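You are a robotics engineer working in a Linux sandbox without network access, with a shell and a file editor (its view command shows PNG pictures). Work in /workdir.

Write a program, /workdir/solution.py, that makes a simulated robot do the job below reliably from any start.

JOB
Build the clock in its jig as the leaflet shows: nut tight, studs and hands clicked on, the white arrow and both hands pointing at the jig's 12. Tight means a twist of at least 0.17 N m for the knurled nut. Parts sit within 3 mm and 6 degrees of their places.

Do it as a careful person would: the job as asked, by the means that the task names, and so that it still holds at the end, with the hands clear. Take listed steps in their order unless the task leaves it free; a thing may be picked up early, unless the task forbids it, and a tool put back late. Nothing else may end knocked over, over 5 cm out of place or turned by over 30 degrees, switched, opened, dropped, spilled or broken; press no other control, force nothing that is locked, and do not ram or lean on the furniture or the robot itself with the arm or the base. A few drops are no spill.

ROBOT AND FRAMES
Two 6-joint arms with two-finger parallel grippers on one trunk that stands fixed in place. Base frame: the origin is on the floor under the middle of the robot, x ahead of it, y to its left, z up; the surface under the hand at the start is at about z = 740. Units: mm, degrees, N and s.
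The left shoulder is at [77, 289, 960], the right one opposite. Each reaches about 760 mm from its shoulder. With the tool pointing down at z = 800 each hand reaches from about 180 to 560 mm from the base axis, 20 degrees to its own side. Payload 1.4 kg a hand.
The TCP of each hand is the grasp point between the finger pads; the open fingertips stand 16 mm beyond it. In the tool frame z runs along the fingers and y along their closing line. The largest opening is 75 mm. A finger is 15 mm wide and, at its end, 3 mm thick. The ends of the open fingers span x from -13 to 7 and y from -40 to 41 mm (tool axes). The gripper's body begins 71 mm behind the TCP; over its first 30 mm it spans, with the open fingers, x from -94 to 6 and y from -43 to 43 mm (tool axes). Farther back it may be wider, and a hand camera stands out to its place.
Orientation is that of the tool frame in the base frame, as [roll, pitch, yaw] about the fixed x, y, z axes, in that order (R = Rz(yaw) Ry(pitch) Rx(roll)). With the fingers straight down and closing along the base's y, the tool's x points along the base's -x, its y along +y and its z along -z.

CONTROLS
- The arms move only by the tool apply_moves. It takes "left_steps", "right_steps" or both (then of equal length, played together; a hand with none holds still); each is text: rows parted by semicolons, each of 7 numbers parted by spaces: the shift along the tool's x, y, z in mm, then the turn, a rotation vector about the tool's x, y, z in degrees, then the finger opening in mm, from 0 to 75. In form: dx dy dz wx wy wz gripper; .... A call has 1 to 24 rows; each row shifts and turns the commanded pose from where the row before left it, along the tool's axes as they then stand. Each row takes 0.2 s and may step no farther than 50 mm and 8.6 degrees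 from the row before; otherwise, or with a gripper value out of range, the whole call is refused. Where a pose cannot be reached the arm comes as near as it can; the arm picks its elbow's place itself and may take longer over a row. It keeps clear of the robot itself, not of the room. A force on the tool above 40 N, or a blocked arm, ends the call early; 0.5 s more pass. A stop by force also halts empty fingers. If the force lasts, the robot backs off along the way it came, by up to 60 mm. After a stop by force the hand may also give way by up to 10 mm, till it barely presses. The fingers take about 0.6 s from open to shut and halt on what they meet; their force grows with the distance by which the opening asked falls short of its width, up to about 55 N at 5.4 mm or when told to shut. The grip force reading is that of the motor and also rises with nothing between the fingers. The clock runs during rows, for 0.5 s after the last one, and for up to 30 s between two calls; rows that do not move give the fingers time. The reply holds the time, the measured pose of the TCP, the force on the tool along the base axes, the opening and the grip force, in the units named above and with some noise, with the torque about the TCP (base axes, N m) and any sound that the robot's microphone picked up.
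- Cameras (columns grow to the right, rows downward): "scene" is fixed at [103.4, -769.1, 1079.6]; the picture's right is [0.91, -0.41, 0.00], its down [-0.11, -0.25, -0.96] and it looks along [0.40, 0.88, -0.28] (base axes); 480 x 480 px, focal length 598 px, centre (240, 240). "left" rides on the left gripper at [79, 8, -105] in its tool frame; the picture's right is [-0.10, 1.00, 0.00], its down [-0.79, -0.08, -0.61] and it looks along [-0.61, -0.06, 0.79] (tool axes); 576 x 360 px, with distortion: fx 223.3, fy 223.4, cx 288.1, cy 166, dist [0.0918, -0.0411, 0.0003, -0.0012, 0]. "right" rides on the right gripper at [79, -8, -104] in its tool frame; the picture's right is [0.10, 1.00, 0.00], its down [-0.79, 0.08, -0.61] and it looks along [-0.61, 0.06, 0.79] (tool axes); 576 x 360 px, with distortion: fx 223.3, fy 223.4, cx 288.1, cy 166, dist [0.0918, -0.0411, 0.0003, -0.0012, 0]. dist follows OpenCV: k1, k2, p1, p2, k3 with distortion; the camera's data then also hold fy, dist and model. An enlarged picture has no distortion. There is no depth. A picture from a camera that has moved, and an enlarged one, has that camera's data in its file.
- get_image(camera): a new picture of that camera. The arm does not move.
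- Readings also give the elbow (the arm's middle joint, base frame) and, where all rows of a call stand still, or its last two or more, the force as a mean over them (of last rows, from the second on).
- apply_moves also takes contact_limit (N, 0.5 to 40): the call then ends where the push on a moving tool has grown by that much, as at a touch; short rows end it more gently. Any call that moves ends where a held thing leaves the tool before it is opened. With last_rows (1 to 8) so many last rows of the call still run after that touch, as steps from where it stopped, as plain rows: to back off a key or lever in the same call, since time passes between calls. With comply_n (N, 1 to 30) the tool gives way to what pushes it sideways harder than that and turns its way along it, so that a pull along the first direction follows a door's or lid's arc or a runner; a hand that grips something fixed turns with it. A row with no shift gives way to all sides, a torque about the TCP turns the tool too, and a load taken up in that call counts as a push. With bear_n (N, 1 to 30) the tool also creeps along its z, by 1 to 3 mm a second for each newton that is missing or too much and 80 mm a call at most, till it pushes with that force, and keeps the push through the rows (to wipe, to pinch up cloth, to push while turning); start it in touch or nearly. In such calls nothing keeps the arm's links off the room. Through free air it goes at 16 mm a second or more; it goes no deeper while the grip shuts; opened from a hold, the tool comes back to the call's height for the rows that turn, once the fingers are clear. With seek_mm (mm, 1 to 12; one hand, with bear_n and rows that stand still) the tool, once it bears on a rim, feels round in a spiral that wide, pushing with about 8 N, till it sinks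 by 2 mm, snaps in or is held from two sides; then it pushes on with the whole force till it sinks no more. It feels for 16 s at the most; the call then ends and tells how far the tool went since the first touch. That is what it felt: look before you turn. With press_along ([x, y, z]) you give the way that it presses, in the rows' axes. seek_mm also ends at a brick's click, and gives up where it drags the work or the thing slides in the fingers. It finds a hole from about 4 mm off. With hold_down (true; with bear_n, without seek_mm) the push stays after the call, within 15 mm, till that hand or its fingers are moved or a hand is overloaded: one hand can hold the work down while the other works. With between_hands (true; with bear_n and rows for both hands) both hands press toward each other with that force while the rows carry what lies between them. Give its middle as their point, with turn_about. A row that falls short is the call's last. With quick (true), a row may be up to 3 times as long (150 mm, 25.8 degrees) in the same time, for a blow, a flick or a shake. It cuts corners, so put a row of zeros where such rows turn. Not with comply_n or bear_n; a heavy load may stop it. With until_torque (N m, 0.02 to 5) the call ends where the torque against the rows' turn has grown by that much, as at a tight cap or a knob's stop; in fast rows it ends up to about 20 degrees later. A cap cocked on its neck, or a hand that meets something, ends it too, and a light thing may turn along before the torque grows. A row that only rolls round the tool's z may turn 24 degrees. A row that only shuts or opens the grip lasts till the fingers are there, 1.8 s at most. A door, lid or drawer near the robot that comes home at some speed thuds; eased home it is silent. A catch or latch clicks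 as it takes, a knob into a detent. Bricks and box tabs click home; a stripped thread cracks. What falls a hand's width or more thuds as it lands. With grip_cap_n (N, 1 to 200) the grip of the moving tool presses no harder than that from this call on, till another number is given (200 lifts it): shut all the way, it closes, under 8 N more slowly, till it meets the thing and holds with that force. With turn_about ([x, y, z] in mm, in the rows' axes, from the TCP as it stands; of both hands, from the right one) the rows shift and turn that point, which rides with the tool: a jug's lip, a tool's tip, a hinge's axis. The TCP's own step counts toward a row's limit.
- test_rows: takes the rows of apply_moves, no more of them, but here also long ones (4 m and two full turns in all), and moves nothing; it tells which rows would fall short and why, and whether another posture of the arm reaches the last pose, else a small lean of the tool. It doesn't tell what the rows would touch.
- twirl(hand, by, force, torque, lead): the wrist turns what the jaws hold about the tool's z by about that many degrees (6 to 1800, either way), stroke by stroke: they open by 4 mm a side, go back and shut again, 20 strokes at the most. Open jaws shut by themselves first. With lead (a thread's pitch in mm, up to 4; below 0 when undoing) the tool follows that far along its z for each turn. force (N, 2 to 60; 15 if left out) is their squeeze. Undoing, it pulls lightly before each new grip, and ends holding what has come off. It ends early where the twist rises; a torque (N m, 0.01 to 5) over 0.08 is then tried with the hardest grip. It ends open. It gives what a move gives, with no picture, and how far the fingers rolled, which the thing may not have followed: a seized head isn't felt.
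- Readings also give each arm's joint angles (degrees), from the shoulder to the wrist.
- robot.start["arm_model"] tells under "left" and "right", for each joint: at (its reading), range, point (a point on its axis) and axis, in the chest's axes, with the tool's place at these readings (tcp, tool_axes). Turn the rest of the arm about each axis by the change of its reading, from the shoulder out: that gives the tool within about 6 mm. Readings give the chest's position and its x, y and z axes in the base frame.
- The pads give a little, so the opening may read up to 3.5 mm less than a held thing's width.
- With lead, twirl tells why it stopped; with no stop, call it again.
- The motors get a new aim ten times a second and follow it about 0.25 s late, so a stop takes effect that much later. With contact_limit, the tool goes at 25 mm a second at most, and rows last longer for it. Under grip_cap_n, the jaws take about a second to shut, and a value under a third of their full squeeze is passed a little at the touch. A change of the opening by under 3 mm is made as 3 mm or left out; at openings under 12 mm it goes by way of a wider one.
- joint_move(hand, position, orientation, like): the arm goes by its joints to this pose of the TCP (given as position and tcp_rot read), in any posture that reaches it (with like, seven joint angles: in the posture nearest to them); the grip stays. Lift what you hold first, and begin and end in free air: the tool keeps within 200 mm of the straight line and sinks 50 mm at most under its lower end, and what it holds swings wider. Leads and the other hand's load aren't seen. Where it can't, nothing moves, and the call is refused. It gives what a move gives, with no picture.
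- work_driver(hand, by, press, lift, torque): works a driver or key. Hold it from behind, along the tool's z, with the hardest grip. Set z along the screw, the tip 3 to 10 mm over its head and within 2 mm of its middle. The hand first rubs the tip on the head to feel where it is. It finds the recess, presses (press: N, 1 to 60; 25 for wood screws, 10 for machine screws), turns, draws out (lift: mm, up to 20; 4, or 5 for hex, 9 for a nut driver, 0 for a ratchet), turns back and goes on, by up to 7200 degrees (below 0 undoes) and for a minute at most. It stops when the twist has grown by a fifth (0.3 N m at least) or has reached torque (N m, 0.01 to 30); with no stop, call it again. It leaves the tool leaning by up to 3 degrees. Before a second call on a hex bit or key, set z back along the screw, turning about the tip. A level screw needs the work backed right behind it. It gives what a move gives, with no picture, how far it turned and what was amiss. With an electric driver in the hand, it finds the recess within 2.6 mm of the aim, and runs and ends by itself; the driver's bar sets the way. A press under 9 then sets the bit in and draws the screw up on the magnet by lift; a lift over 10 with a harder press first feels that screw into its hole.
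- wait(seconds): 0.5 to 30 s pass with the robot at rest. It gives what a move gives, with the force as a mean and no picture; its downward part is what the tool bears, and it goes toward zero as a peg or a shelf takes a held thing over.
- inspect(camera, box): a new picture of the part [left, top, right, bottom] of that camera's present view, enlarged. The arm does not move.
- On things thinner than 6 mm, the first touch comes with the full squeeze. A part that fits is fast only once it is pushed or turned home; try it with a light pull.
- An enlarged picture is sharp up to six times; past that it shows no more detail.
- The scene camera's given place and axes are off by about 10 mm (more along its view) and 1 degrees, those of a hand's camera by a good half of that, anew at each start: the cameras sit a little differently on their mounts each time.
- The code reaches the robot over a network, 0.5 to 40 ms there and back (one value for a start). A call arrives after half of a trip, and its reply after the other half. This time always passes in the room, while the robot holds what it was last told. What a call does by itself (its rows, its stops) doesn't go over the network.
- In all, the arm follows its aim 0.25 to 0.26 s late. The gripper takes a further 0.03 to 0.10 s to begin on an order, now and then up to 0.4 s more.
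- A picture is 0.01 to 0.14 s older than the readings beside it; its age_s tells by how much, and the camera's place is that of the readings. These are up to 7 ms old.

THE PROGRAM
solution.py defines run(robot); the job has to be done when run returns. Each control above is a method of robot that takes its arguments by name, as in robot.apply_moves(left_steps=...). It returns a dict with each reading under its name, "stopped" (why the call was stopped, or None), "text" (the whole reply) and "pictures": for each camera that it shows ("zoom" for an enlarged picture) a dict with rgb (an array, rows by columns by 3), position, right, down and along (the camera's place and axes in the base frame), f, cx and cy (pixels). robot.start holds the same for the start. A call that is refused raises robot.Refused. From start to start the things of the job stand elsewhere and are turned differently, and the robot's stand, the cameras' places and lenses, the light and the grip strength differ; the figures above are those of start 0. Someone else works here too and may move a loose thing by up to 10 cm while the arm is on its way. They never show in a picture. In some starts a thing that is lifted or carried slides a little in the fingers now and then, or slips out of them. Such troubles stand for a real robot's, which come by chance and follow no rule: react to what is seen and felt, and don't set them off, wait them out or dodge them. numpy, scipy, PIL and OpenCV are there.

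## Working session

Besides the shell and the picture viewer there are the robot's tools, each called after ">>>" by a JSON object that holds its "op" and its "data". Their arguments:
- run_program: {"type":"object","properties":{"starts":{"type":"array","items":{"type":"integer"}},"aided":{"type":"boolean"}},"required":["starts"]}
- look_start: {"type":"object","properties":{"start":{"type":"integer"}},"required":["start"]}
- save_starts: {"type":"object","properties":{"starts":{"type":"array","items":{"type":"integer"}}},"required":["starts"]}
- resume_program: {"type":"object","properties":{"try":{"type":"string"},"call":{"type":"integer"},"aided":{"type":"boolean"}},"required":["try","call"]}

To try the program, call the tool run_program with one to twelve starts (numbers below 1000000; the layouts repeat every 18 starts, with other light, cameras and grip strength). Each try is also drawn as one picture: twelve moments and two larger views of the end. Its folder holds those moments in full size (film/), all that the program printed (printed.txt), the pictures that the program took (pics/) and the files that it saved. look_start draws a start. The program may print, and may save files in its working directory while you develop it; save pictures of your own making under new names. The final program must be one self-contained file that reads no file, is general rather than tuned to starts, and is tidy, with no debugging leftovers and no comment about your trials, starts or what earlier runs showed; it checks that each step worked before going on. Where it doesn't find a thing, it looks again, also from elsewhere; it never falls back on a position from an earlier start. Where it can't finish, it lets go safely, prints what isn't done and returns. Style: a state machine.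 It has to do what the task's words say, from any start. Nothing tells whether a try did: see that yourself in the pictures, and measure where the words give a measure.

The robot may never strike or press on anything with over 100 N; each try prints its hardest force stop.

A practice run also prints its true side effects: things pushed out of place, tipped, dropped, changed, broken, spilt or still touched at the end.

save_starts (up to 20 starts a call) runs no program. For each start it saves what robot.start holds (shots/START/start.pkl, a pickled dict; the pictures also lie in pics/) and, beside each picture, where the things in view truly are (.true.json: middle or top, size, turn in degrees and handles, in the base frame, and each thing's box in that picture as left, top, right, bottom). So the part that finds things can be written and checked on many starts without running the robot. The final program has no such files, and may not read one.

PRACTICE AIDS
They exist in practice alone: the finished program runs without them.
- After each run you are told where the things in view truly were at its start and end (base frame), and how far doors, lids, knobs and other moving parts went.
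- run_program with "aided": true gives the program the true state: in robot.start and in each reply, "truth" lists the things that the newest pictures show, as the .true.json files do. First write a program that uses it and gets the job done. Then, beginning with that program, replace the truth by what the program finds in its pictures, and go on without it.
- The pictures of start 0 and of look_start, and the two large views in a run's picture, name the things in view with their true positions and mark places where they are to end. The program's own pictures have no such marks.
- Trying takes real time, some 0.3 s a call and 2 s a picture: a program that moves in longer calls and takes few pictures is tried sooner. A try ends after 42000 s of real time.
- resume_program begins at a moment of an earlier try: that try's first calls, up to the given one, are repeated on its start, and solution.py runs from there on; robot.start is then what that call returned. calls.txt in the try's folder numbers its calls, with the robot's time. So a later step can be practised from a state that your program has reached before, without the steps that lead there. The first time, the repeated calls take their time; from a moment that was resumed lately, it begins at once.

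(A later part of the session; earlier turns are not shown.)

```bash
cd /workdir && cat src/plan.py src/vision.py
```

```text
# ---------------------------------------------------------------- grasps and routes

# Where a part can be left: on a flat top, or else in a hole or on the shaft of its base.
Rest = collections.namedtuple('Rest', 'pose base')
Grasp = collections.namedtuple('Grasp', 'arm rest pose')
HOVER = 35.0


def pinch(point, heading, tilt):
    """The tool's pose when its fingertips reach down to the point."""
    pose = shift(*point) @ pointing(heading, tilt) @ shift(-np.interp(tilt, [-33, 0, 50], [-4, 1.5, 7]), 0, -16)
    return raised(pose, point[2] - lowest(pose, TIP))


def cheapest_chain(source, target, cost, goals, allowed):
    """A* over the edges from node 0 to a goal; the costly test of an edge is made only when it is used."""
    to_go = np.full(max(source.max(), target.max(), *goals) + 1, np.inf)
    to_go[goals] = 0
    for _ in range(10):
        np.minimum.at(to_go, source, cost + to_go[target])
    queue, done = [(0, 0, 0, [])], set()
    while queue:
        _, spent, node, chain = heapq.heappop(queue)
        if node not in done and (not chain or allowed(chain[-1])):
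            if node in goals:
                return chain
            done.add(node)
            for edge in np.flatnonzero(source == node):
                if to_go[target[edge]] < np.inf:
                    total = spent + cost[edge]
                    heapq.heappush(queue, (total + 1.02 * to_go[target[edge]], total, target[edge], chain + [edge]))
    return []


class Planner:
    """Plans how a part gets to a seat: which arm takes it how, and where it is laid down for a new grasp."""

    TWISTS, TILTS = np.mgrid[0:360:10, -40:61:5].reshape(2, -1)
    PINCHES = np.array([pinch((0, 0, 0), *way) for way in zip(TWISTS, TILTS)])

    def __init__(self, cell):
        self.cell, self.mishaps = cell, []

    def clearings(self, part):
        """A few flat, empty places between the things on the table."""
        cell = self.cell
        corners = np.vstack([apply(thing.pose, thing.shape.corners) for thing in (cell.tray, cell.jig, cell.stand)])
        bounds = ConvexHull(corners[:, :2]).equations
        grid = np.mgrid[260:560:15, -330:480:15, 0:1].reshape(3, -1).T.astype(float)
        around = np.vstack([circle(share * (0.5 * part.shape.radius + 21), 0, corners=16) for share in (0.3, 0.65, 1)])
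        points = (grid[:, None] + around).reshape(-1, 3)
        heights = cell.support(points)
        points[:, 2] = heights + 4
        empty = (points[:, :2] @ bounds[:, :2].T + bounds[:, 2]).max(axis=1) < 0
        for thing in cell.things:
            if thing is not part and (thing is cell.leaflet or isinstance(thing, Part)):
                near = apart(points.T, at(thing.pose)) < 2 * thing.shape.radius + 15
                empty[near] &= thing.distance(points[near]) > 15
        heights, chosen = heights.reshape(len(grid), -1), []
        grid[:, 2] = heights[:, 0]
        flat = (np.ptp(heights, axis=1) < 1) & (grid[:, 2] < TABLE + BOARD_TOP + 1)
        for spot in sorted(grid[flat & empty.reshape(len(grid), -1).all(axis=1)], key=lambda s: apart(s, (370, 20))):
            if len(chosen) < 6 and all(apart(spot, other) > 75 for other in chosen):
                chosen.append(spot)
        return chosen

    def relays(self, part):
        kind, tray, rests = part.kind, self.cell.tray, []
        stances = [rz(yaw) @ shift(-kind.shape.middle[0]) for yaw in range(0, 360, 30 if kind.pointed else 360)]
        if kind in STUDS:
            others = [thing for thing in self.cell.things if isinstance(thing, Part) and thing is not part]
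            rests = [Rest(tray.pose @ hole, tray) for hole in RACK_HOLES
                     if all(apart(at(tray.pose @ hole), other.middle()) > 25 for other in others)]
            stances = [shift(z=kind.width / 2) @ rz(yaw) @ ry(90) for yaw in range(0, 360, 30)]
        return rests + [Rest(shift(*spot) @ stance, None) for spot in self.clearings(part) for stance in stances]

    def options(self, kind, arm, rest):
        """The grasps of this arm that reach the rest, as rows of twist, tilt against the part, hold and cost."""
        yaw, lean = kind.stance(rest.pose)
        poses = shift(*apply(rest.pose, [0, 0, kind.low])) @ rz(yaw) @ self.PINCHES
        joints = arm.solve_roughly(poses)
        space = np.minimum(room(joints), room(arm.solve_roughly(raised(poses, HOVER + kind.entry / 2))) + 2)
        tilts = wrap(self.TILTS + np.where(self.TWISTS == 180, -lean, lean))
        askew = (self.TWISTS % 180 > 0) & (lean % 180 > 0)
        cost = np.interp(self.TILTS, [-40, -25, -10, 10, 25, 35, 45, 60], [4.5, 2, 1.3, 1, 1.2, 1.6, 2.3, 4.8])
        cost += np.maximum(14 - space, 0) / 8 + (joints[:, 4] / 70) ** 2 + (joints[:, 5] / 250) ** 2
        cost += askew * (0.5 + (self.TWISTS % 90 > 0))
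        if kind.pointed and kind.snaps:     # the camera has to see the blade beside the fingers
            cost += np.interp(np.abs(wrap(self.TWISTS)), [0, 10, 40, 60, 140], [0.4, 1.5, 1.5, 0.3, 0])
        for mishap in self.mishaps:
            if apart(at(mishap), at(rest.pose)) < 35:
                cost += 1.5 * np.exp(-np.square(poses - mishap)[:, :3, :3].sum(axis=(1, 2)) / 0.3)
        if rest.base:                       # a low camera hardly sees where the hole is
            cost += np.maximum(self.TILTS - 35, 0) / 4
        holds = (36 * (arm is self.cell.right) + (askew | kind.pointed) * self.TWISTS // 10) * 72 + tilts // 5 % 72
        return np.c_[self.TWISTS, tilts, holds, cost][space > 2.5]

    def tool_pose(self, kind, rest, twist, tilt):
        yaw, lean = kind.stance(rest.pose)
        floor = lowest(rest.pose, kind.shape.corners)
        if kind.low < 0 and not rest.base:  # a ring on a narrow block is taken deeper
            floor -= 8 * (np.median(self.cell.support(at(rest.pose) + circle(16, 0))) < floor - 5)
        pose = rest.pose @ pinch((0, 0, kind.low - (lean == 90)), twist, tilt)
        if lean == 180 or (lean and (twist % 180 or abs(tilt) > 80)):
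            own_tilt = wrap(tilt + (lean if twist == 180 else -lean))
            pose = pinch(apply(rest.pose, kind.middle + UP), yaw + twist, own_tilt)
        sunk = floor - lowest(pose, TIP)
        return raised(pose, sunk) if sunk > 0 or lean >= 90 or (lean and twist % 180) else pose

    def roomy(self, part, grasp):
        heights_and_gaps = [(2.5, part.kind.opening), (HOVER, part.kind.opening), (2.5, part.kind.width)]
        return all(self.cell.free(grasp.arm, raised(grasp.pose, height), gap, 0.5, [part])
                   for height, gap in heights_and_gaps + [(4.5, part.kind.opening + 4)])

    def route(self, part, goals):
        """The grasps that bring the part to one of the goals: by turns one takes it and one leaves it."""
        kind, arms = part.kind, self.cell.arms
        rests = [Rest(part.pose, None)] + goals + self.relays(part)
        tables = {(r, a): self.options(kind, arm, rest) for r, rest in enumerate(rests) for a, arm in enumerate(arms)}
        table = np.vstack([np.c_[np.tile(key, (len(rows), 1)), rows] for key, rows in tables.items()])
        (places, sides, twists, tilts, holds), costs = table[:, :5].astype(int).T, table[:, 5]
        options = np.arange(len(table))
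        edges = [(places, len(rests) + holds, costs, options)]
        for slack in range(-20, 21, 5) if len(kind.leans) > 1 else (0, 10):  # at a relay it may be let go aslant
            fits = places > (len(goals) if slack else 0)
            slanted = holds - holds % 72 + (holds + slack // 5) % 72
            edges.append([row[fits] for row in (len(rests) + slanted, places, costs + (slack / 10) ** 2, options)])
        source, target, cost, option = map(np.concatenate, zip(*edges))

        @functools.lru_cache(maxsize=None)
        def grasp(i):
            rest = rests[places[i]]
            found = Grasp(arms[sides[i]], rest, self.tool_pose(kind, rest, twists[i], tilts[i]))
            return found if self.roomy(part, found) else None

        chain = cheapest_chain(source, target, cost, list(range(1, len(goals) + 1)), lambda edge: grasp(option[edge]))
        return [grasp(option[edge]) for edge in chain]


# ---------------------------------------------------------------- pictures

def camera_pose(picture):
    pose = shift(*picture['position'])
    axes = np.c_[picture['right'], picture['down'], picture['along']]
    pose[:3, :3] = Rotation.from_matrix(axes).as_matrix()
    return pose


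class View:
    """An enlarged picture of a hand camera, with the place that it was taken from."""

    BINS = 8

    def __init__(self, arm, picture):
        self.arm, self.joints = arm, arm.joints
        self.eye, self.tool = arm.camera(), arm.pose()
        self.focal, self.centre = picture['f'], np.array([picture['cx'], picture['cy']]) - 0.5
        lab = cv2.cvtColor(picture['rgb'].astype(np.float32) / 255, cv2.COLOR_RGB2Lab)
        self.lab = cv2.GaussianBlur(lab, (0, 0), 0.9)
        self.size = np.array(lab.shape[1::-1])
        steps = self.lab[::4, 2::4] - self.lab[::4, :-2:4]
        self.grain = 1.0 + 1.5 * np.median(np.linalg.norm(steps, axis=2))
        self.clear = np.pad(np.ones(self.size[::-1] - 6, np.uint8), 3)
        self.screens = []       # solids, each with its pose, that may stand in front of what is sought

    def cover(self, shape, pose, margin):
        """Marks the pixels that this shape hides."""
        for solid in shape.solids:
            corners = apply(pose, solid.corners)
            if self.depth(corners).min() > 15:
                cv2.fillConvexPoly(self.clear, self.hull(corners), 0)
                cv2.polylines(self.clear, [self.hull(corners)], True, 0, 2 * round(margin) + 1)

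    def hull(self, points):
        return cv2.convexHull(self.project(points).round().astype(np.int32))

    def tint(self, points):
        """The middling colour between these points."""
        inside = cv2.fillConvexPoly(np.zeros_like(self.clear), self.hull(points), 1) & self.clear
        return np.median(self.lab[inside > 0], axis=0) if inside.any() else np.zeros(3)

    def depth(self, points):
        return (points - at(self.eye)) @ self.eye[:3, 2]

    def scale(self, point):
        """Pixels for each mm at this point."""
        return self.focal / max(self.depth(point), 10)

    def project(self, points):
        local = (points - at(self.eye)) @ self.eye[:3, :3]
        return local[..., :2] / np.maximum(local[..., 2:], 1) * self.focal + self.centre

    def ground(self, pixels, height):
        """Where the rays of these pixels meet the level plane at this height."""
        flat = (np.asarray(pixels, float) - self.centre) / self.focal
        rays = flat @ self.eye[:3, :2].T + self.eye[:3, 2]
        return at(self.eye) + rays * (height - self.eye[2, 3]) / np.minimum(rays[..., 2:], -1e-3)

    def index(self, pixels):
        whole = np.clip(np.round(pixels), 0, self.size - 1).astype(int)
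        return whole[..., 1], whole[..., 0]

    def shows(self, points):
        return self.clear[self.index(self.project(points))] > 0

    def contour(self, points, along):
        """The pixels of these edge points, the edges' normals in the picture, and their pixels for each mm."""
        pixels = self.project(points)
        runs = self.project(points + along) - pixels
        lengths = np.hypot(runs[..., 0], runs[..., 1]) + 1e-9
        return pixels, runs[..., ::-1] * [1, -1] / lengths[..., None], lengths

    def outline(self, shape, pose):
        points, along = shape.outline(apply(inverse(pose), at(self.eye)))
        points, along = apply(pose, points), along @ pose[:3, :3].T
        for solid, place in self.screens:
            shows = ~solid.hides(apply(inverse(place), points), apply(inverse(place), at(self.eye)), 0.6)
            points, along = points[shows], along[shows]
        return points, along

    def nearest_edges(self, pixels, normals, reach):
        """How far along each normal the likeliest edge lies, and how plain it is (0 to 1)."""
        offsets = np.arange(-round(reach) - 1, round(reach) + 1.1, 0.5)
        spots = (pixels[:, None] + offsets[:, None] * normals[:, None]).astype(np.float32)
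        colours = cv2.remap(self.lab, spots[..., 0], spots[..., 1], cv2.INTER_CUBIC,
                            borderMode=cv2.BORDER_REPLICATE)
        slope = np.linalg.norm(colours[:, 2:] - colours[:, :-2], axis=2)
        before, here, after, offsets = slope[:, :-2], slope[:, 1:-1], slope[:, 2:], offsets[2:-2]
        peaks = (here >= before) & (here > after) & (self.clear[self.index(spots[:, 2:-2])] > 0)
        merit = peaks * here / (here + 2 * self.grain) * np.exp(-(offsets / reach) ** 2)
        best = np.arange(len(pixels)), merit.argmax(axis=1)
        before, here, after = before[best], here[best], after[best]
        fine = 0.25 * np.clip((before - after) / (before - 2 * here + after - 1e-9), -1, 1)
        return offsets[best[1]] + fine, peaks[best] * here ** 2 / (here ** 2 + self.grain ** 2)

    def edge_maps(self, slack):
        """For each direction of the normal: how plain an edge lies within slack pixels."""
        dx, dy = (cv2.Sobel(self.lab, -1, *order, scale=1 / 8) for order in ((1, 0), (0, 1)))
        xx, xy, yy = (np.einsum('ijk,ijk->ij', a, b) for a, b in ((dx, dx), (dx, dy), (dy, dy)))
        power = xx + yy + 1e-6
        plain = self.clear * power / (power + np.float32(1.5 * self.grain) ** 2)
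        width = 2 * round(slack) + 1
        maps = []
        for angle in np.arange(self.BINS, dtype=np.float32) * np.pi / self.BINS:
            c, s = np.cos(angle), np.sin(angle)
            share = (c * c * xx + 2 * c * s * xy + s * s * yy) / power
            spread = cv2.dilate(plain * np.maximum(4 * share - 3, 0), np.ones((width, width)))
            maps.append(cv2.blur(spread, (width, width)))
        return np.where(self.clear > 0, maps, 0.3)

    def blobs(self, colour, radius):
        """The pixels of spots of about this radius that are nearer to the colour than their ground."""
        shrink = 6 / radius
        like = -np.linalg.norm((self.lab - np.float32(colour)) * np.float32([0.8, 1.3, 1.3]), axis=2)
        like = cv2.resize(like, None, fx=shrink, fy=shrink, interpolation=cv2.INTER_AREA)
        odd = cv2.morphologyEx(like, cv2.MORPH_TOPHAT, cv2.getStructuringElement(cv2.MORPH_ELLIPSE, (19, 19)))
        odd = cv2.GaussianBlur(cv2.morphologyEx(odd, cv2.MORPH_OPEN, np.ones((3, 3))), (0, 0), 3)
        peaks = (odd >= cv2.dilate(odd, np.ones((9, 9)))) & (odd > 3.5)
        pixels = (np.argwhere(peaks)[np.argsort(-odd[peaks]), ::-1] + 0.5) / shrink
        return pixels[self.clear[self.index(pixels)] > 0]

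    def facing(self, pose, mark, period, screen=None):
        """Turns the pose by whole periods till the mark lies on white print; also tells how clearly."""
        middle = mark.mean(axis=0)
        edge = np.vstack(np.linspace(mark, np.roll(mark, 1, axis=0), 20)) - middle
        inside = middle + np.vstack([share * edge for share in (0.25, 0.5, 0.75)])
        poses, contrasts = [pose @ rz(yaw) for yaw in range(0, 360, period)], []
        for turned in poses:
            light, ground = (self.lab[self.index(self.project(apply(turned, spots)))][:, 0]
                             for spots in (inside, middle + edge + 4 * unit(edge)))
            shows = self.shows(apply(turned, inside))
            if screen:
                shows &= ~screen.hides(inside, apply(inverse(turned), at(self.eye)))
            contrasts.append(np.percentile(light[shows], 75) - np.median(ground) if shows.mean() > 0.3 else 0)
        return poses[np.argmax(contrasts)], np.ptp(np.sort(contrasts)[-2:])


# score: how much of the outline lies on edges; weakest: the same for its worst sides; evidence: the
# length of outline that speaks for the pose, less that against it; seen: how much is in the picture.
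Match = collections.namedtuple('Match', 'pose score weakest evidence seen information')
GLARE = 0.25                # a thing may look this much bigger or smaller without being nearer or farther


def scan(view, shape, guesses, radius, step, keep, slide):
    """Slides each guessed pose over a disc; returns the few that lie best on the picture's edges."""
    line = np.arange(-round(radius / step), round(radius / step) + 1) * step
    shifts = np.array([(x, y) for x in line for y in line if np.hypot(x, y) <= radius + step / 2])
    shifts = shifts @ slide[:3, :2].T
    maps = view.edge_maps(0.6 * step * view.scale(at(guesses[0])))
    found = []
    for pose in guesses:
        points, along = view.outline(shape, pose)
        if not len(points):
            continue
        some = np.linspace(0, len(points) - 1, min(len(points), 45 + round(shape.radius / 3))).astype(int)
        pixels, normals, _ = view.contour(points[some] + shifts[:, None], along[some])
        bins = np.round(np.arctan2(normals[..., 1], normals[..., 0]) * view.BINS / np.pi).astype(int)
        scores = maps[(bins % view.BINS, *view.index(pixels))].mean(axis=1)
        for _ in range(keep):
            best = scores.argmax()
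            found.append((scores[best], shift(*shifts[best]) @ pose))
            scores = scores * (np.linalg.norm(shifts - shifts[best], axis=1) > 2.5 * step)
    return [pose for _, pose in sorted(found, key=lambda entry: -entry[0])[:keep]]


def fit(view, shape, guess, spread, reaches=(10, 7, 5, 3, 2, 2), belief=None):
    """Draws the shape's outline onto the edges in the view, beginning at the guess.

    spread: how far the shape may lie from the guess, or else from the belief and along its axes.
    """
    frame = shift(*at(guess)) if belief is None else belief
    step = np.r_[apply(inverse(frame), at(guess)), 0, 0, 0]
    seat = inverse(frame @ from_step(step)) @ guess
    glare = np.r_[(at(guess) - at(view.eye)) @ frame[:3, :3], 0, 0, 0] * GLARE / shape.radius
    prior = np.linalg.inv(np.diag(np.square(spread)) + np.outer(glare, glare))
    outline, along = view.outline(shape, guess)
    whole = len(shape.outline(apply(inverse(guess), at(view.eye)))[0]) if view.screens else len(outline)
    coarse = max(1, view.scale(at(guess)) / 5)
    for reach in coarse * np.array(reaches):
        pose = frame @ from_step(step) @ seat
        moved = pose @ inverse(guess)
        shown = view.shows(apply(moved, outline))
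        if not shown.any():
            return Match(pose, 0, 0, 0, 0, np.zeros((6, 6)))
        points = apply(moved, outline[shown])
        pixels, normals, lengths = view.contour(points, along[shown] @ moved[:3, :3].T)
        offsets, plain = view.nearest_edges(pixels, normals, reach)
        inward = -((pixels - view.centre) * normals).sum(axis=1)
        rates = np.c_[view.focal * normals, inward] @ view.eye[:3, :3].T / view.depth(points)[:, None]
        turns = np.radians(np.cross(points - at(pose), rates))
        rates = np.c_[rates @ frame[:3, :3], turns @ frame[:3, :3]]
        weights = plain / (1 + (2.5 * offsets / reach) ** 2) ** 2 / (reach / coarse) ** 2
        information = rates.T @ (rates * weights[:, None])
        step += np.linalg.solve(information + prior, rates.T @ (offsets * weights) - prior @ step)
    lengths = lengths / view.scale(at(guess))
    support = lengths * plain * np.exp(-(offsets / (1.5 * coarse)) ** 2)
    washed_out = view.lab[view.index(pixels)][:, 0] > 97
    lengths = np.where(washed_out, 0.5 * (lengths + support), lengths)
    sides = (bearing((pixels - pixels.mean(axis=0)).T) % 360 // 45).astype(int) % 8
    shares = (np.bincount(sides, support, 8) + 0.25) / (np.bincount(sides, lengths, 8) + 0.5)
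    pose = frame @ from_step(np.square(spread) * (prior @ step)) @ seat
    return Match(pose, support.sum() / (lengths.sum() + 3), np.sort(shares)[:3].mean(),
                 support.sum() - 0.3 * lengths.sum(), shown.sum() / whole, information)


def best_of(matches):
    return max(matches, key=lambda match: match.score * min(1.0, 0.4 + match.seen))


def locate(view, shape, guesses, radius, spread, keep=3, slide=SAME, belief=None):
    """The best fit of the shape within that radius of any guess, in the x-y plane of slide."""
    starts = scan(view, shape, guesses, radius, max(0.7, radius / 22, shape.radius / 45), keep, slide)
    return best_of(fit(view, shape, start, spread, belief=belief) for start in starts + guesses[:1])
```

```bash
cd /workdir && cat src/models.py src/dev.py && cat exp/h.py sm.sh lg.sh exp/lib3.py exp/r2.py exp/ck.py
```

```text
# ---------------------------------------------------------------- the things of the job
# Each shape stands on z = 0; its x axis points at its 12, where it has one.

TABLE = 740.0
BOTH = (1, -1)

BOARD_TOP, RACK_TOP = 9.0, 17.0
RACK_HOLES = [shift(x, y, RACK_TOP) for x in (-44, 0, 44) for y in (-66, -22, 22, 66)]
TRAY = Shape(
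    [block(-72, 228, -161.7, 98, 0, BOARD_TOP), block(-60, 60, -84, 84, BOARD_TOP, RACK_TOP)]
    + [block(x - 20, x + 20, -128, -116, BOARD_TOP, RACK_TOP) for x in (-27, 38)]
    + [block(x - half, x + half, y - 11.5, y + 11.5, BOARD_TOP, RACK_TOP)
       for x, y, half in ((104, -77, 11), (104, -129.5, 11), (138.3, -77, 3.5), (143.6, -129.5, 3.5))],
    [apply(hole, circle(2.9, 0, corners=12)) for hole in RACK_HOLES], spacing=5)

PLATE_TOP, NEST_TOP, POST_TOP = 22.0, 30.5, 42.0
JIG = Shape(
    [block(-110, 130, -100, 100, 0, PLATE_TOP), block(107.5, 129.5, -14, 14, PLATE_TOP, 48),
     block(-37, -29, -37, 37, PLATE_TOP, NEST_TOP)]
    + [block(29, 37, 11.5 * b, 37 * b, PLATE_TOP, NEST_TOP) for b in BOTH]
    + [block(16.5 * a, 29 * a, 29 * b, 37 * b, PLATE_TOP, NEST_TOP) for a in BOTH for b in BOTH]
    + [cylinder(9, PLATE_TOP, POST_TOP, 60 * a, 60 * b, 20) for a in BOTH for b in BOTH],
    spacing=4)

STAND_TOP, FACE_TOP = 39.0, 6.0
STAND = Shape([block(-150, 150, -130, 130, 0, BOARD_TOP)]
              + [block(-60, 60, 44 * b, 56 * b, BOARD_TOP, STAND_TOP) for b in BOTH], spacing=6)
FACE_HOLES = [rz(-30 * hour) @ shift(84, 0, FACE_TOP) for hour in range(12)]
ARROW = polygon([(55, -9), (73.5, 0), (55, 9)], FACE_TOP)
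FACE = Shape(
    [cylinder(100, 0, FACE_TOP, corners=96)],
    [ARROW, circle(4.35, FACE_TOP, corners=20), circle(7, FACE_TOP, corners=24)]
    + [apply(hole, circle(r, 0, corners=12)) for hole in FACE_HOLES for r in (2.75, 4.3)], spacing=4)

LEAFLET = Shape(
    [Solid(polygon(oblong(0, 150, -210, 210), 0), polygon(oblong(146, 150, -210, 210), 263))],
    [apply(shift(-0.5) @ ry(29), [(0, y, z) for y, z in oblong(*panel)])
     for panel in ((-101, 0, 10, 274), (101, 202, 10, 274), (-202, 202, 98, 186))], spacing=10)

CASE_TOP, THREAD_TOP, PIPE_TOP, PIN_TOP = 16.0, 39.0, 47.7, 56.0
SHAFT = [cylinder(4, CASE_TOP, THREAD_TOP), cylinder(2.75, THREAD_TOP, PIPE_TOP, corners=24),
         cylinder(1.55, PIPE_TOP, PIN_TOP, corners=16)]
LETTERING = polygon(oblong(-21, -13, -21, 21), CASE_TOP)
MOVEMENT = Shape([block(-27.6, 27.6, -27.6, 27.6, 0.4, CASE_TOP - 0.4), block(28, 44, -8.5, 8.5, 1, 2)] + SHAFT)


def ring(radius, bore, height, *more):
    return Shape([cylinder(radius, 0, height, corners=48), *more], [circle(bore, height, corners=32)], 0.8)


def stud(*profile):
    head = Solid(*(circle(radius, z) for radius, z in profile), smooth=True)
    return Shape([head, cylinder(2.4, 0.3 - PEG, 0, corners=20)], spacing=0.8)


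def clock_hand(bore, length, waist):
    blade = [(5, -4), (0.6 * length, -waist), (length, 0), (0.6 * length, waist), (5, 4)]
    return ring(7.5, bore, 8, prism(blade, 0, 2.5))


PEG = 5.4
GASKET, WASHER, NUT = ring(14, 4.35, 4), ring(12, 4.3, 2), ring(10.7, 4.3, 10)
QUARTER_STUD = stud((7.95, 0), (7.92, 8.9), (7.6, 9.7), (7.1, 10))
HOUR_STUD = stud((6, 0), (5.97, 9), (5.75, 9.7))
HOUR_HAND, MINUTE_HAND = clock_hand(2.95, 50, 6.5), clock_hand(1.8, 72.5, 4.5)

PLATFORM = Shape([block(-150, 160, -440, 440, 800, 860)])

# A finger's sections in the tool frame: z, least x, and the inner and outer side from its pad.
FINGER = [(16, -4, 0, 2.9), (4.6, -13.7, 0, 4.9), (-11.5, -29.5, 0.9, 7.7), (-32, -58, 0.5, 16.2),
          (-46, -95, 1, 27), (-71, -95, 1, 30)]
HOUSING = [block(-94, 6, -43, 43, -101, -71), cylinder(34, -200, -101, -44, corners=12),
           block(72, 110, -26, 26, -132, -98)]
WRIST = Shape([block(-90, 30, -30, 30, 43, 105), block(-32, 32, -45, 45, -32, 43)], spacing=15)
TIP = np.array([(7, 0, 16), (-4, 0, 16)], float)
OPEN = 75.0
OPEN_FINGERS = Shape([], [np.array([(7, side * (OPEN / 2 + outer), z) for z, _, _, outer in FINGER[3::-1]]
                                   + [(7, side * OPEN / 2, 16)]
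                                   + [(x, side * (OPEN / 2 + inner), z) for z, x, inner, _ in FINGER[:4]])
                          for side in BOTH])


@functools.lru_cache(maxsize=None)
def gripper(gap):
    solids = []
    for side in BOTH:
        loops = [polygon(oblong(x, 7, side * (gap / 2 + inner), side * (gap / 2 + outer)), z)
                 for z, x, inner, outer in FINGER]
        solids += [Solid(lower, upper) for upper, lower in zip(loops, loops[1:])]
    return Shape(solids + HOUSING, spacing=8)


# ================================================================ DEV HARNESS (not part of the final program)
import os, pickle, sys, time, traceback
cv2.setNumThreads(1)
try:
    import ctypes, glob as _g
    for _l in _g.glob(os.path.dirname(np.__file__)+'/../numpy.libs/libscipy_openblas*'): ctypes.CDLL(_l).scipy_openblas_set_num_threads64_(1)
except Exception as e: print(e)
np.set_printoptions(precision=2, suppress=True, linewidth=200)
class Dev:
    calls=0; t=0; pics=0; f=None; robot=None; t0=time.time(); overlays=True
def say(*a):
    if Dev.f is None: Dev.f=open('log.txt','w',buffering=1)
    print('%4d %5.0f'%(Dev.calls,Dev.t),*[('%.2f'%x if isinstance(x,(float,np.floating)) else x) for x in a],file=Dev.f)
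class Spy:
    def __init__(s,robot): s.r=robot; s.start=robot.start; s.Refused=robot.Refused; Dev.robot=s
    def __getattr__(s,name):
        def call(**k):
            Dev.calls+=1; r=getattr(s.r,name)(**k); Dev.t=r.get('t',Dev.t); Dev.last=r
            if name not in('inspect','get_image'):
                extra=[l for l in r['text'].split('\n') if l.strip() and not l.startswith(('left_','right_','t:','chest')) and 'joints allow a turn' not in l]
                if extra: say('   >>',name,' | '.join(extra)[:400])
            return r
        return call
def _names(): return {id(v):k for k,v in globals().items() if isinstance(v,Shape) or type(v).__name__=='Kind'}
def save(obj,tag=''):
    N=_names(); 
    class P(pickle.Pickler):
        def persistent_id(s,o):
            if o is Dev.robot: return 'robot'
            if isinstance(o,type) and globals().get(o.__name__) is o and o.__module__==Spy.__module__: return o.__name__
            return N.get(id(o))
    with open('ck_%d.pkl'%Dev.calls,'wb') as f: P(f).dump(obj)
    say('== checkpoint',tag,'real %.0f cpu %.0f'%(time.time()-Dev.t0,time.process_time()))
def restore(path):
    if not path.endswith('.pkl'):
        import glob
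        st=Dev.robot.start; best=[]
        for lg in glob.glob(path+'*/log.txt'):
            for l in open(lg):
                if '== checkpoint' in l and abs(float(l.split()[1])-st['t'])<12:
                    f=os.path.dirname(lg)+'/ck_%s.pkl'%l.split()[0]; c=restore(f).cell
                    best.append((sum(np.linalg.norm(at(a.as_read(a.joints))-st[a.side+'_position']) for a in c.arms),f))
        path=min(best)[1]; say('resuming',min(best))
    class U(pickle.Unpickler):
        def persistent_load(s,k): return Dev.robot if k=='robot' else globals()[k]
    if 'ck_' in path: Dev.calls=int(path.split('_')[-1][:-4])
    return U(open(path,'rb')).load()
_vinit=View.__init__
def _vi(s,arm,picture): _vinit(s,arm,picture); s.rgb=picture['rgb']; s.call=Dev.calls
View.__init__=_vi
def overlay(v,items,text='',name=''):
    im=v.rgb[:,:,::-1].copy(); im[cv2.Canny(v.clear*255,1,2)>0]=(0,160,0)
    for (sh,T),col in zip(items,itertools.cycle([(255,0,255),(0,0,255),(0,255,0)])):
        im[v.index(v.project(v.outline(sh,T)[0]))]=col
    cv2.putText(im,'%d %s'%(v.call,text),(4,350),0,.55,(0,0,255),1); os.makedirs('o',exist_ok=True)
    cv2.imwrite('o/%04d%s.jpg'%(v.call,name),im,[cv2.IMWRITE_JPEG_QUALITY,93,cv2.IMWRITE_JPEG_SAMPLING_FACTOR,cv2.IMWRITE_JPEG_SAMPLING_FACTOR_444])
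_fit,_best=fit,best_of; _of={}
def fit(view,shape,*a,**k):
    m=_fit(view,shape,*a,**k); views=[view]
    if len(_of)>300: _of.pop(next(iter(_of)))
    _of[id(m.pose)]=(views,shape,m); return m
def best_of(ms):
    m=_best(list(ms))
    if id(m.pose) in _of:
        views,shape,_=_of[id(m.pose)]; n=_names().get(id(shape),'?'); who=sys._getframe(1).f_code.co_name
        if who=='locate': who=sys._getframe(2).f_code.co_name
        say('   see',who,n,'%.2f/%.2f'%(m.score,m.seen),at(m.pose).round(1),'yaw %.1f lean %.1f'%(yaw_of(m.pose),lean_of(m.pose)))
        with open('views.pkl','ab') as f: pickle.dump((who,n,m.pose,m.score,[pack(v) for v in views]),f)
        if Dev.overlays: overlay(views[-1],[(shape,m.pose)],'%s %s %.2f'%(who,n,m.score),n)
    _of.clear(); return m

def pack(v): return dict(call=v.call,eye=v.eye,tool=v.tool,focal=v.focal,centre=v.centre,side=v.arm.side,joints=v.joints,gap=v.arm.gap,clear=cv2.imencode('.png',v.clear)[1],rgb=cv2.imencode('.jpg',v.rgb,[cv2.IMWRITE_JPEG_QUALITY,97,cv2.IMWRITE_JPEG_SAMPLING_FACTOR,cv2.IMWRITE_JPEG_SAMPLING_FACTOR_444])[1])
#!/bin/bash
# sm.sh RUN : troubles and states of each start
cd /workdir; for d in $(ls -d runs/$1_* | sort -V); do echo "## $d: $(grep 'checkpoint STATE' $d/log.txt | awk '{printf "%s@%s ", substr($6,1,4), $1}') $(tail -1 $d/log.txt | sed 's/  */ /g')"; grep -E "PRINT|Error|leant|thud|stopped|refus" $d/log.txt | grep -v "for development" | sed -e 's/  */ /g' | cut -c1-${W:-130} | head -${N:-14}; done
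#!/bin/bash
# lg.sh RUN_startN [from] [to] [exclude]  : compact log between two call numbers
cd /workdir; awk -v a=${2:-0} -v b=${3:-99999} '($1+0>=a && $1+0<=b) || $1+0==0' runs/$1/log.txt | sed -e 's/  */ /g' -e 's/\[ /[/g' -e 's/ \]/]/g' -e 's/^ *\([0-9]*\) [0-9]* /\1 /' | grep -vE "${4:-zzzz}" | cut -c1-${W:-170}
import os,sys,pickle,glob,time
os.environ['OPENBLAS_NUM_THREADS']='1'
exec(''.join(open('/workdir/src/%s.py'%p).read() for p in open('/workdir/src/ORDER').read().split()))
np.set_printoptions(precision=2,suppress=True,linewidth=200)
class FakeArm:
    def __init__(s,d): s.d=d; s.joints=d['joints']; s.side=d['side']; s.gap=d['gap']
    def camera(s): return s.d['eye']
    def pose(s): return s.d['tool']
def unpack(d):
    rgb=cv2.imdecode(d['rgb'],1); v=View(FakeArm(d),dict(rgb=rgb,f=d['focal'],cx=d['centre'][0]+.5,cy=d['centre'][1]+.5)); v.clear=cv2.imdecode(d['clear'],0); v.rgb=rgb; v.call=d['call']; return v
def seen(run):
    out={}
    with open('/workdir/runs/%s/views.pkl'%run,'rb') as f:
        while True:
            try: who,n,pose,score,vs=pickle.load(f)
            except EOFError: return out
            out[vs[0]['call']]=(who,n,pose,score,vs[0])
def draw(v,items,text=''):
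    im=v.rgb[:,:,::-1].copy()
    for (sh,T),col in zip(items,itertools.cycle([(255,0,255),(0,0,255),(0,255,0)])):
        im[v.index(v.project(v.outline(sh,T)[0]))]=col
    cv2.putText(im,'%d %s'%(v.call,text),(4,350),0,.55,(0,0,255),1); return im
def crop(v,sh,T,text='',half=70,k=3):
    c=v.project(apply(T,sh.middle)); half=int(sh.radius*1.3*v.scale(at(T))); k=150/half
    M=np.array([[k,0,150-k*c[0]],[0,k,150-k*c[1]]]); im=cv2.warpAffine(v.rgb[:,:,::-1].copy(),M,(300,300),flags=cv2.INTER_CUBIC)
    for p in v.project(v.outline(sh,T)[0])@M[:,:2].T+M[:,2]: cv2.circle(im,tuple(int(x) for x in p.round()),1,(255,0,255),-1)
    cv2.putText(im,'%d %s'%(v.call,text),(4,292),0,.45,(0,0,255),1); return im
def sheet(ims,cols=5):
    ims=ims+[ims[0]*0]*(-len(ims)%cols); cv2.imwrite('/workdir/view/a.png',np.vstack([np.hstack(ims[i:i+cols]) for i in range(0,len(ims),cols)]))
def P(p): return '%s y%.0f l%.1f'%(at(p).round(1),yaw_of(p),lean_of(p))
exec(open('/workdir/exp/lib3.py').read())
S=seen(sys.argv[1]); ims=[]
for c in map(int,sys.argv[3:]):
    c=min((k for k in S if S[k][1] not in('FACE','TRAY','JIG')),key=lambda k:abs(k-c+.1)); who,n,pose,score,d=S[c]; v=unpack(d); sh=globals()[n]
    ims.append(crop(v,sh,pose,'%s %.2f %s'%(who[:4],score,v.tint(apply(pose,sh.solids[0].corners)).round())))
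sheet(ims,int(sys.argv[2]))
# offline: load a checkpoint with the current sources
exec(open('/workdir/exp/lib3.py').read())
class _R:
    class Refused(Exception): pass
def load(path):
    class U(pickle.Unpickler):
        def persistent_load(s,k): return _R if k=='robot' else globals()[k]
    return U(open('/workdir/runs/'+path+'.pkl','rb')).load()
def G(g):
    t=np.degrees(np.arcsin(np.clip(-g.pose[2,0],-1,1)))
    return '%s@%s h%.0f t%.0f %s'%(g.arm.side[0],at(g.rest.pose).round(),bearing(-g.pose[:,0]),t,g.rest.base.name if g.rest.base else '')
```

```bash
cd /workdir && ./lg.sh 051_start1 688 730 | head -40; echo; ./lg.sh 051_start10 894 930 | head -30; echo; ./lg.sh 051_start9 724 790 | head -70
```

```text
0 == checkpoint STATE SURVEY real 0 cpu 1
688 see refit JIG 0.76/0.34 [456.5 238.5 738.5] yaw -0.9 lean 0.0
688 == checkpoint STATE QUARTER_STUDS real 1026 cpu 119
688 == checkpoint STATE HOUR_STUDS real 1026 cpu 119
688 == checkpoint STATE HOUR_HAND real 1026 cpu 119
688 == checkpoint install hour hand real 1026 cpu 119
688 plan hour hand [399.8 -108.5 756.9] y-5 l0 l@[400. -108. 757.] h-95 t20 > l@[456. 239. 801.] h-91 t20 face
691 recognise hour hand True 0.78/0.75/1.00 [401.1 -109.5 757.2] y-4 l0.1
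691 plan hour hand [401.1 -109.5 757.2] y-4 l0 l@[401. -109. 757.] h-94 t20 > l@[456. 239. 801.] h-91 t20 face
691 LEG hour hand l0 l@[401. -109. 757.] h-94 t20 > l@[456. 239. 801.] h-91 t20 face
694 reach l [-0. 0.7 -3.9] F [1.9 -1.7 -0.5] gap 28.7
695 see look HOUR_HAND 0.81/1.00 [401.9 -109.4 757.2] yaw -4.6 lean 0.1
698 reach l [1. 0.2 3.7] F [-5.3 4.1 0.1] gap 28.7
699 see look HOUR_HAND 0.78/0.97 [401. -107.7 757.3] yaw -5.4 lean 0.3
700 opening 0 l [403.7 -108.4 782.7] F [-1.24 1.28 0.64] gap 13.2
704 reach l [-1.4 -0.1 -1.1] F [-0.6 -0.2 -0.2] gap 13.2
705 see look HOUR_HAND 0.71/0.92 [455.2 243. 823.1] yaw -0.7 lean 0.6
705 held vs plan [4.8 -0.5 2.7] [-0. 0.7 -0.]
706 see refit FACE 0.85/0.61 [458.3 239.6 783.2] yaw -10.1 lean 0.1
708 reach l [-0.5 0.2 -0.4] F [-0.1 0.7 0.3] gap 13.2
709 LOWER 3.3 l [-0.4 -0.3 17.3] F [-1.4 0.1 2.7] gap 13.2
710 settle work_in [0 0 0] l [0.9 -0.4 8.2] F [0.9 0.6 2.6] gap 13.2
711 stir l [-7.8 3.3 -5.8] F [-1. 0.9 0.6] gap 13.2
712 settle work_in [0 0 0] l [-5.8 4.5 6.7] F [-0.9 1.5 3.7] gap 13.2
713 stir l [-7.1 6. -8.2] F [2.3 0.9 0.] gap 13.2
713 WORKED hour hand 0.0 l [-7.1 6. 1.3] F [2.3 0.9 0.] gap 13.2
714 settle press [0 0 -7] l [-6.9 6.3 0.3] F [-2. 1.2 7.1] gap 13.2
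715 settle press [0 0 -11] l [-7.2 7.3 -0.9] F [-1.6 1.1 11.5] gap 13.2
716 settle press [0 0 -15] l [-7.6 7.6 -1.3] F [-0.4 1.1 15.4] gap 13.2
717 settle press [0 0 -19] l [-7.9 7.6 -1.9] F [1.7 1. 18.5] gap 13.2
718 settle press [0 0 -23] l [-8.1 9.8 -2.4] F [-0.5 1.2 22.6] gap 13.2
721 opening 29 l [452.1 244.8 825.9] F [1.25 -0.08 -0.24] gap 29.4
723 see refit FACE 0.85/0.66 [457. 239.6 784.1] yaw -10.2 lean 0.1
724 see misfit HOUR_HAND 0.14/1.00 [457. 239.7 806.9] yaw 3.1 lean 0.1
724 MISFIT hour hand None
724 plan hour hand [451. 247.3 801.4] y-0 l0 l@[451. 247. 801.] h-80 t8 > l@[457. 240. 801.] h-81 t10 face
727 recognise hour hand False 0.42/0.22/1.00 [449.1 238.4 788.] y18 l0.0
730 recognise hour hand False 0.49/0.32/1.00 [455.6 264.2 788.6] y-12 l0.0

0 == checkpoint STATE SURVEY real 0 cpu 1
894 see refit JIG 0.75/0.34 [565.1 192.8 738.4] yaw 97.7 lean 0.2
894 == checkpoint STATE QUARTER_STUDS real 1356 cpu 142
894 == checkpoint STATE HOUR_STUDS real 1356 cpu 142
894 == checkpoint STATE HOUR_HAND real 1356 cpu 142
894 == checkpoint install hour hand real 1356 cpu 142
894 plan hour hand [509.7 -162. 756.9] y-0 l0 r@[510. -162. 757.] h100 t5 > r@[369. 117. 740.] h160 t5 > l@[369. 117. 740.] h-80 t15 > l@[565. 193. 801.] h-42 t15 face
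899 recognise hour hand True 0.80/0.68/1.00 [509.1 -162.7 756.8] y0 l0.0
899 plan hour hand [509.1 -162.7 756.8] y0 l0 r@[509. -163. 757.] h100 t5 > r@[369. 117. 740.] h160 t5 > l@[369. 117. 740.] h-80 t15 > l@[565. 193. 801.] h-42 t15 face
899 LEG hour hand l0 r@[509. -163. 757.] h100 t5 > r@[369. 117. 740.] h160 t5 
902 reach r [-1.2 -0.9 -1.2] F [-2. 0.2 0.1] gap 29.0
903 see look HOUR_HAND 0.84/1.00 [509.7 -163.2 756.9] yaw 0.2 lean 0.1
905 reach r [1.3 -0.6 1.5] F [3.2 1. -1.3] gap 29.0
906 see look HOUR_HAND 0.73/0.93 [510.2 -160.2 757.2] yaw -0.7 lean 0.1
909 reach r [0.4 -0.2 1.5] F [0.1 -0.3 0.9] gap 29.0
910 see look HOUR_HAND 0.77/0.96 [510.6 -157.8 757.3] yaw -0.6 lean 0.1
911 reach r [0. 0.3 0.9] F [1. 1.5 0.1] gap 29.0
912 see look HOUR_HAND 0.79/0.96 [510.5 -157.5 757.1] yaw -0.9 lean 0.1
913 opening 0 r [510.8 -157. 778.1] F [0.17 0.2 0.21] gap 13.6
917 see look HOUR_HAND 0.76/0.82 [371.3 114. 778.6] yaw 58.4 lean 2.2
917 held vs plan [-0.3 -0.1 1.3] [0.2 1.8 1.]
918 reach r [-1.5 -0.9 -2.1] F [-2.7 -4.2 0.4] gap 13.6
919 LOWER 1.8 r [-1.8 -1. -0.2] F [-3.2 -4.3 1.7] gap 13.6
921 opening 29 r [368.7 116.5 762.2] F [-1.62 -2.47 -0.25] gap 28.7
922 plan hour hand [367.7 115.5 740.8] y60 l0 l@[368. 115. 741.] h-80 t15 > l@[565. 193. 801.] h-42 t15 face
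928 recognise hour hand True 0.91/0.88/1.00 [367.6 117.6 740.1] y62 l0.1
928 plan hour hand [367.6 117.6 740.1] y62 l0 l@[368. 118. 740.] h-78 t15 > l@[565. 193. 801.] h-42 t15 face
928 LEG hour hand l0 l@[368. 118. 740.] h-78 t15 > l@[565. 193. 801.] h-42 t15 face

0 == checkpoint STATE SURVEY real 0 cpu 1
724 see misfit HOUR_HAND 0.64/0.95 [524.7 236.3 802.4] yaw 36.0 lean 0.2
724 MISFIT hour hand [-0.05 -0.04 -0.06 0.01 0. 1.11]
724 == checkpoint STATE MINUTE_HAND real 1201 cpu 89
724 == checkpoint install minute hand real 1201 cpu 89
724 plan minute hand [523. -173.8 757.1] y-1 l0 r@[523. -174. 757.] h119 t10 > r@[367. 104. 740.] h150 t10 > l@[367. 104. 740.] h-80 t10 > l@[525. 236. 810.] h-74 t10 fac
729 recognise minute hand True 0.84/0.79/1.00 [522.6 -173.5 757.] y-0 l0.1
729 plan minute hand [522.6 -173.5 757.] y-0 l0 r@[523. -174. 757.] h120 t10 > r@[367. 104. 740.] h150 t10 > l@[367. 104. 740.] h-80 t10 > l@[525. 236. 810.] h-74 t10 fac
729 LEG minute hand l0 r@[523. -174. 757.] h120 t10 > r@[367. 104. 740.] h150 t10 
732 reach r [-2.8 -1. -3.2] F [-0.6 -0.1 0.1] gap 28.6
733 see look MINUTE_HAND 0.90/1.00 [523.8 -172.8 756.5] yaw -0.3 lean 0.1
735 reach r [-1.2 0.9 -1.5] F [2.1 0.4 -0.9] gap 28.6
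736 see look MINUTE_HAND 0.88/0.98 [523.6 -173.7 756.3] yaw 0.5 lean 0.2
737 opening 0 r [523.2 -172.4 775.1] F [0.38 0.11 0.11] gap 13.3
741 see look MINUTE_HAND 0.86/0.88 [372.4 101.4 782.1] yaw 21.2 lean 0.8
741 held vs plan [4.8 -0. -1.2] [1.8 0.1 8.7]
743 reach r [1.7 0.7 0.] F [0.1 -0.9 -0.3] gap 13.3
744 LOWER 1.1 r [1.8 -0.7 -0.9] F [-4.5 -4.9 1.2] gap 13.3
746 opening 29 r [364.8 105.5 760.] F [-1.39 -1.9 -0.24] gap 29.4
747 plan minute hand [369.6 103.8 740.2] y30 l0 l@[370. 104. 740.] h-80 t10 > l@[525. 236. 810.] h-74 t10 face
753 recognise minute hand True 0.90/0.89/1.00 [370.1 102. 740.] y30 l0.0
753 plan minute hand [370.1 102. 740.] y30 l0 l@[370. 102. 740.] h-80 t10 > l@[525. 236. 810.] h-74 t10 face
753 LEG minute hand l0 l@[370. 102. 740.] h-80 t10 > l@[525. 236. 810.] h-74 t10 face
756 reach l [-0.5 0.2 1.1] F [-0.1 0.2 -0.7] gap 29.1
757 see look MINUTE_HAND 0.92/1.00 [370.9 102.7 739.9] yaw 30.2 lean 0.0
760 reach l [1.8 -0.7 1.4] F [0.3 0.3 2.1] gap 29.1
761 see look MINUTE_HAND 0.90/0.98 [370.4 102.6 740.] yaw 30.2 lean 0.0
762 opening 0 l [372.5 102.2 761.5] F [0.59 -0.53 1.42] gap 13.8
766 reach l [-0.3 1.1 -0.] F [1.2 0.2 -0.5] gap 13.8
767 see look MINUTE_HAND 0.89/0.88 [524.4 238.3 827.7] yaw 38.7 lean 0.3
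767 held vs plan [0.3 -0.1 1.6] [-0.5 0.2 -2.7]
768 see refit FACE 0.93/0.63 [525.5 236.9 783.2] yaw 35.4 lean 0.0
770 reach l [-2.7 0.1 -4.5] F [-0.6 1. -0.7] gap 13.8
771 LOWER 2.3 l [-0.8 -1.3 7.3] F [2. -0.8 0.1] gap 13.8
772 settle work_in [0 0 0] l [0.3 -1.6 6.5] F [-2.5 0.3 1.7] gap 13.8
773 stir l [-6. 3.3 -7.8] F [-0.2 0. -1.2] gap 13.8
773 WORKED minute hand 0.0 l [-6. 3.3 -1.5] F [-0.2 0. -1.2] gap 13.8
774 settle press [0 0 -7] l [-6.5 2. -2.9] F [-1.2 -0.3 6.7] gap 13.8
775 settle press [0 0 -11] l [-6.3 2.9 -3.1] F [1. -0.2 9.6] gap 13.8
776 settle press [0 0 -15] l [-6.5 2.6 -4.] F [-0.2 0. 13.2] gap 13.8
777 settle press [0 0 -19] l [-7.2 2.4 -5.] F [-0.7 -0.8 18.7] gap 13.8
778 settle press [0 0 -23] l [-7.7 3.1 -5.9] F [0.4 0.8 22.1] gap 13.8
781 opening 29 l [519.6 240.3 832.5] F [-0.09 0.15 -0.31] gap 28.6
783 see refit FACE 0.93/0.59 [526.2 235.4 783.6] yaw 35.3 lean 0.1
784 see misfit MINUTE_HAND 0.18/1.00 [526.1 235.4 813.6] yaw 30.8 lean 0.1
784 MISFIT minute hand None
784 plan minute hand [519.2 240.9 811.4] y36 l0 l@[519. 241. 811.] h-93 t9 > l@[526. 235. 810.] h-94 t10 face
787 recognise minute hand True 0.91/0.89/1.00 [507.4 259.4 788.1] y27 l0.1
787 plan minute hand [507.4 259.4 788.1] y27 l0 l@[507. 259. 788.] h-93 t10 > l@[526. 235. 810.] h-84 t10 face
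787 LEG minute hand l0 l@[507. 259. 788.] h-93 t10 > l@[526. 235. 810.] h-84 t10 face
790 reach l [-3. -0.2 -2.5] F [0.5 0.2 0.6] gap 29.1
```

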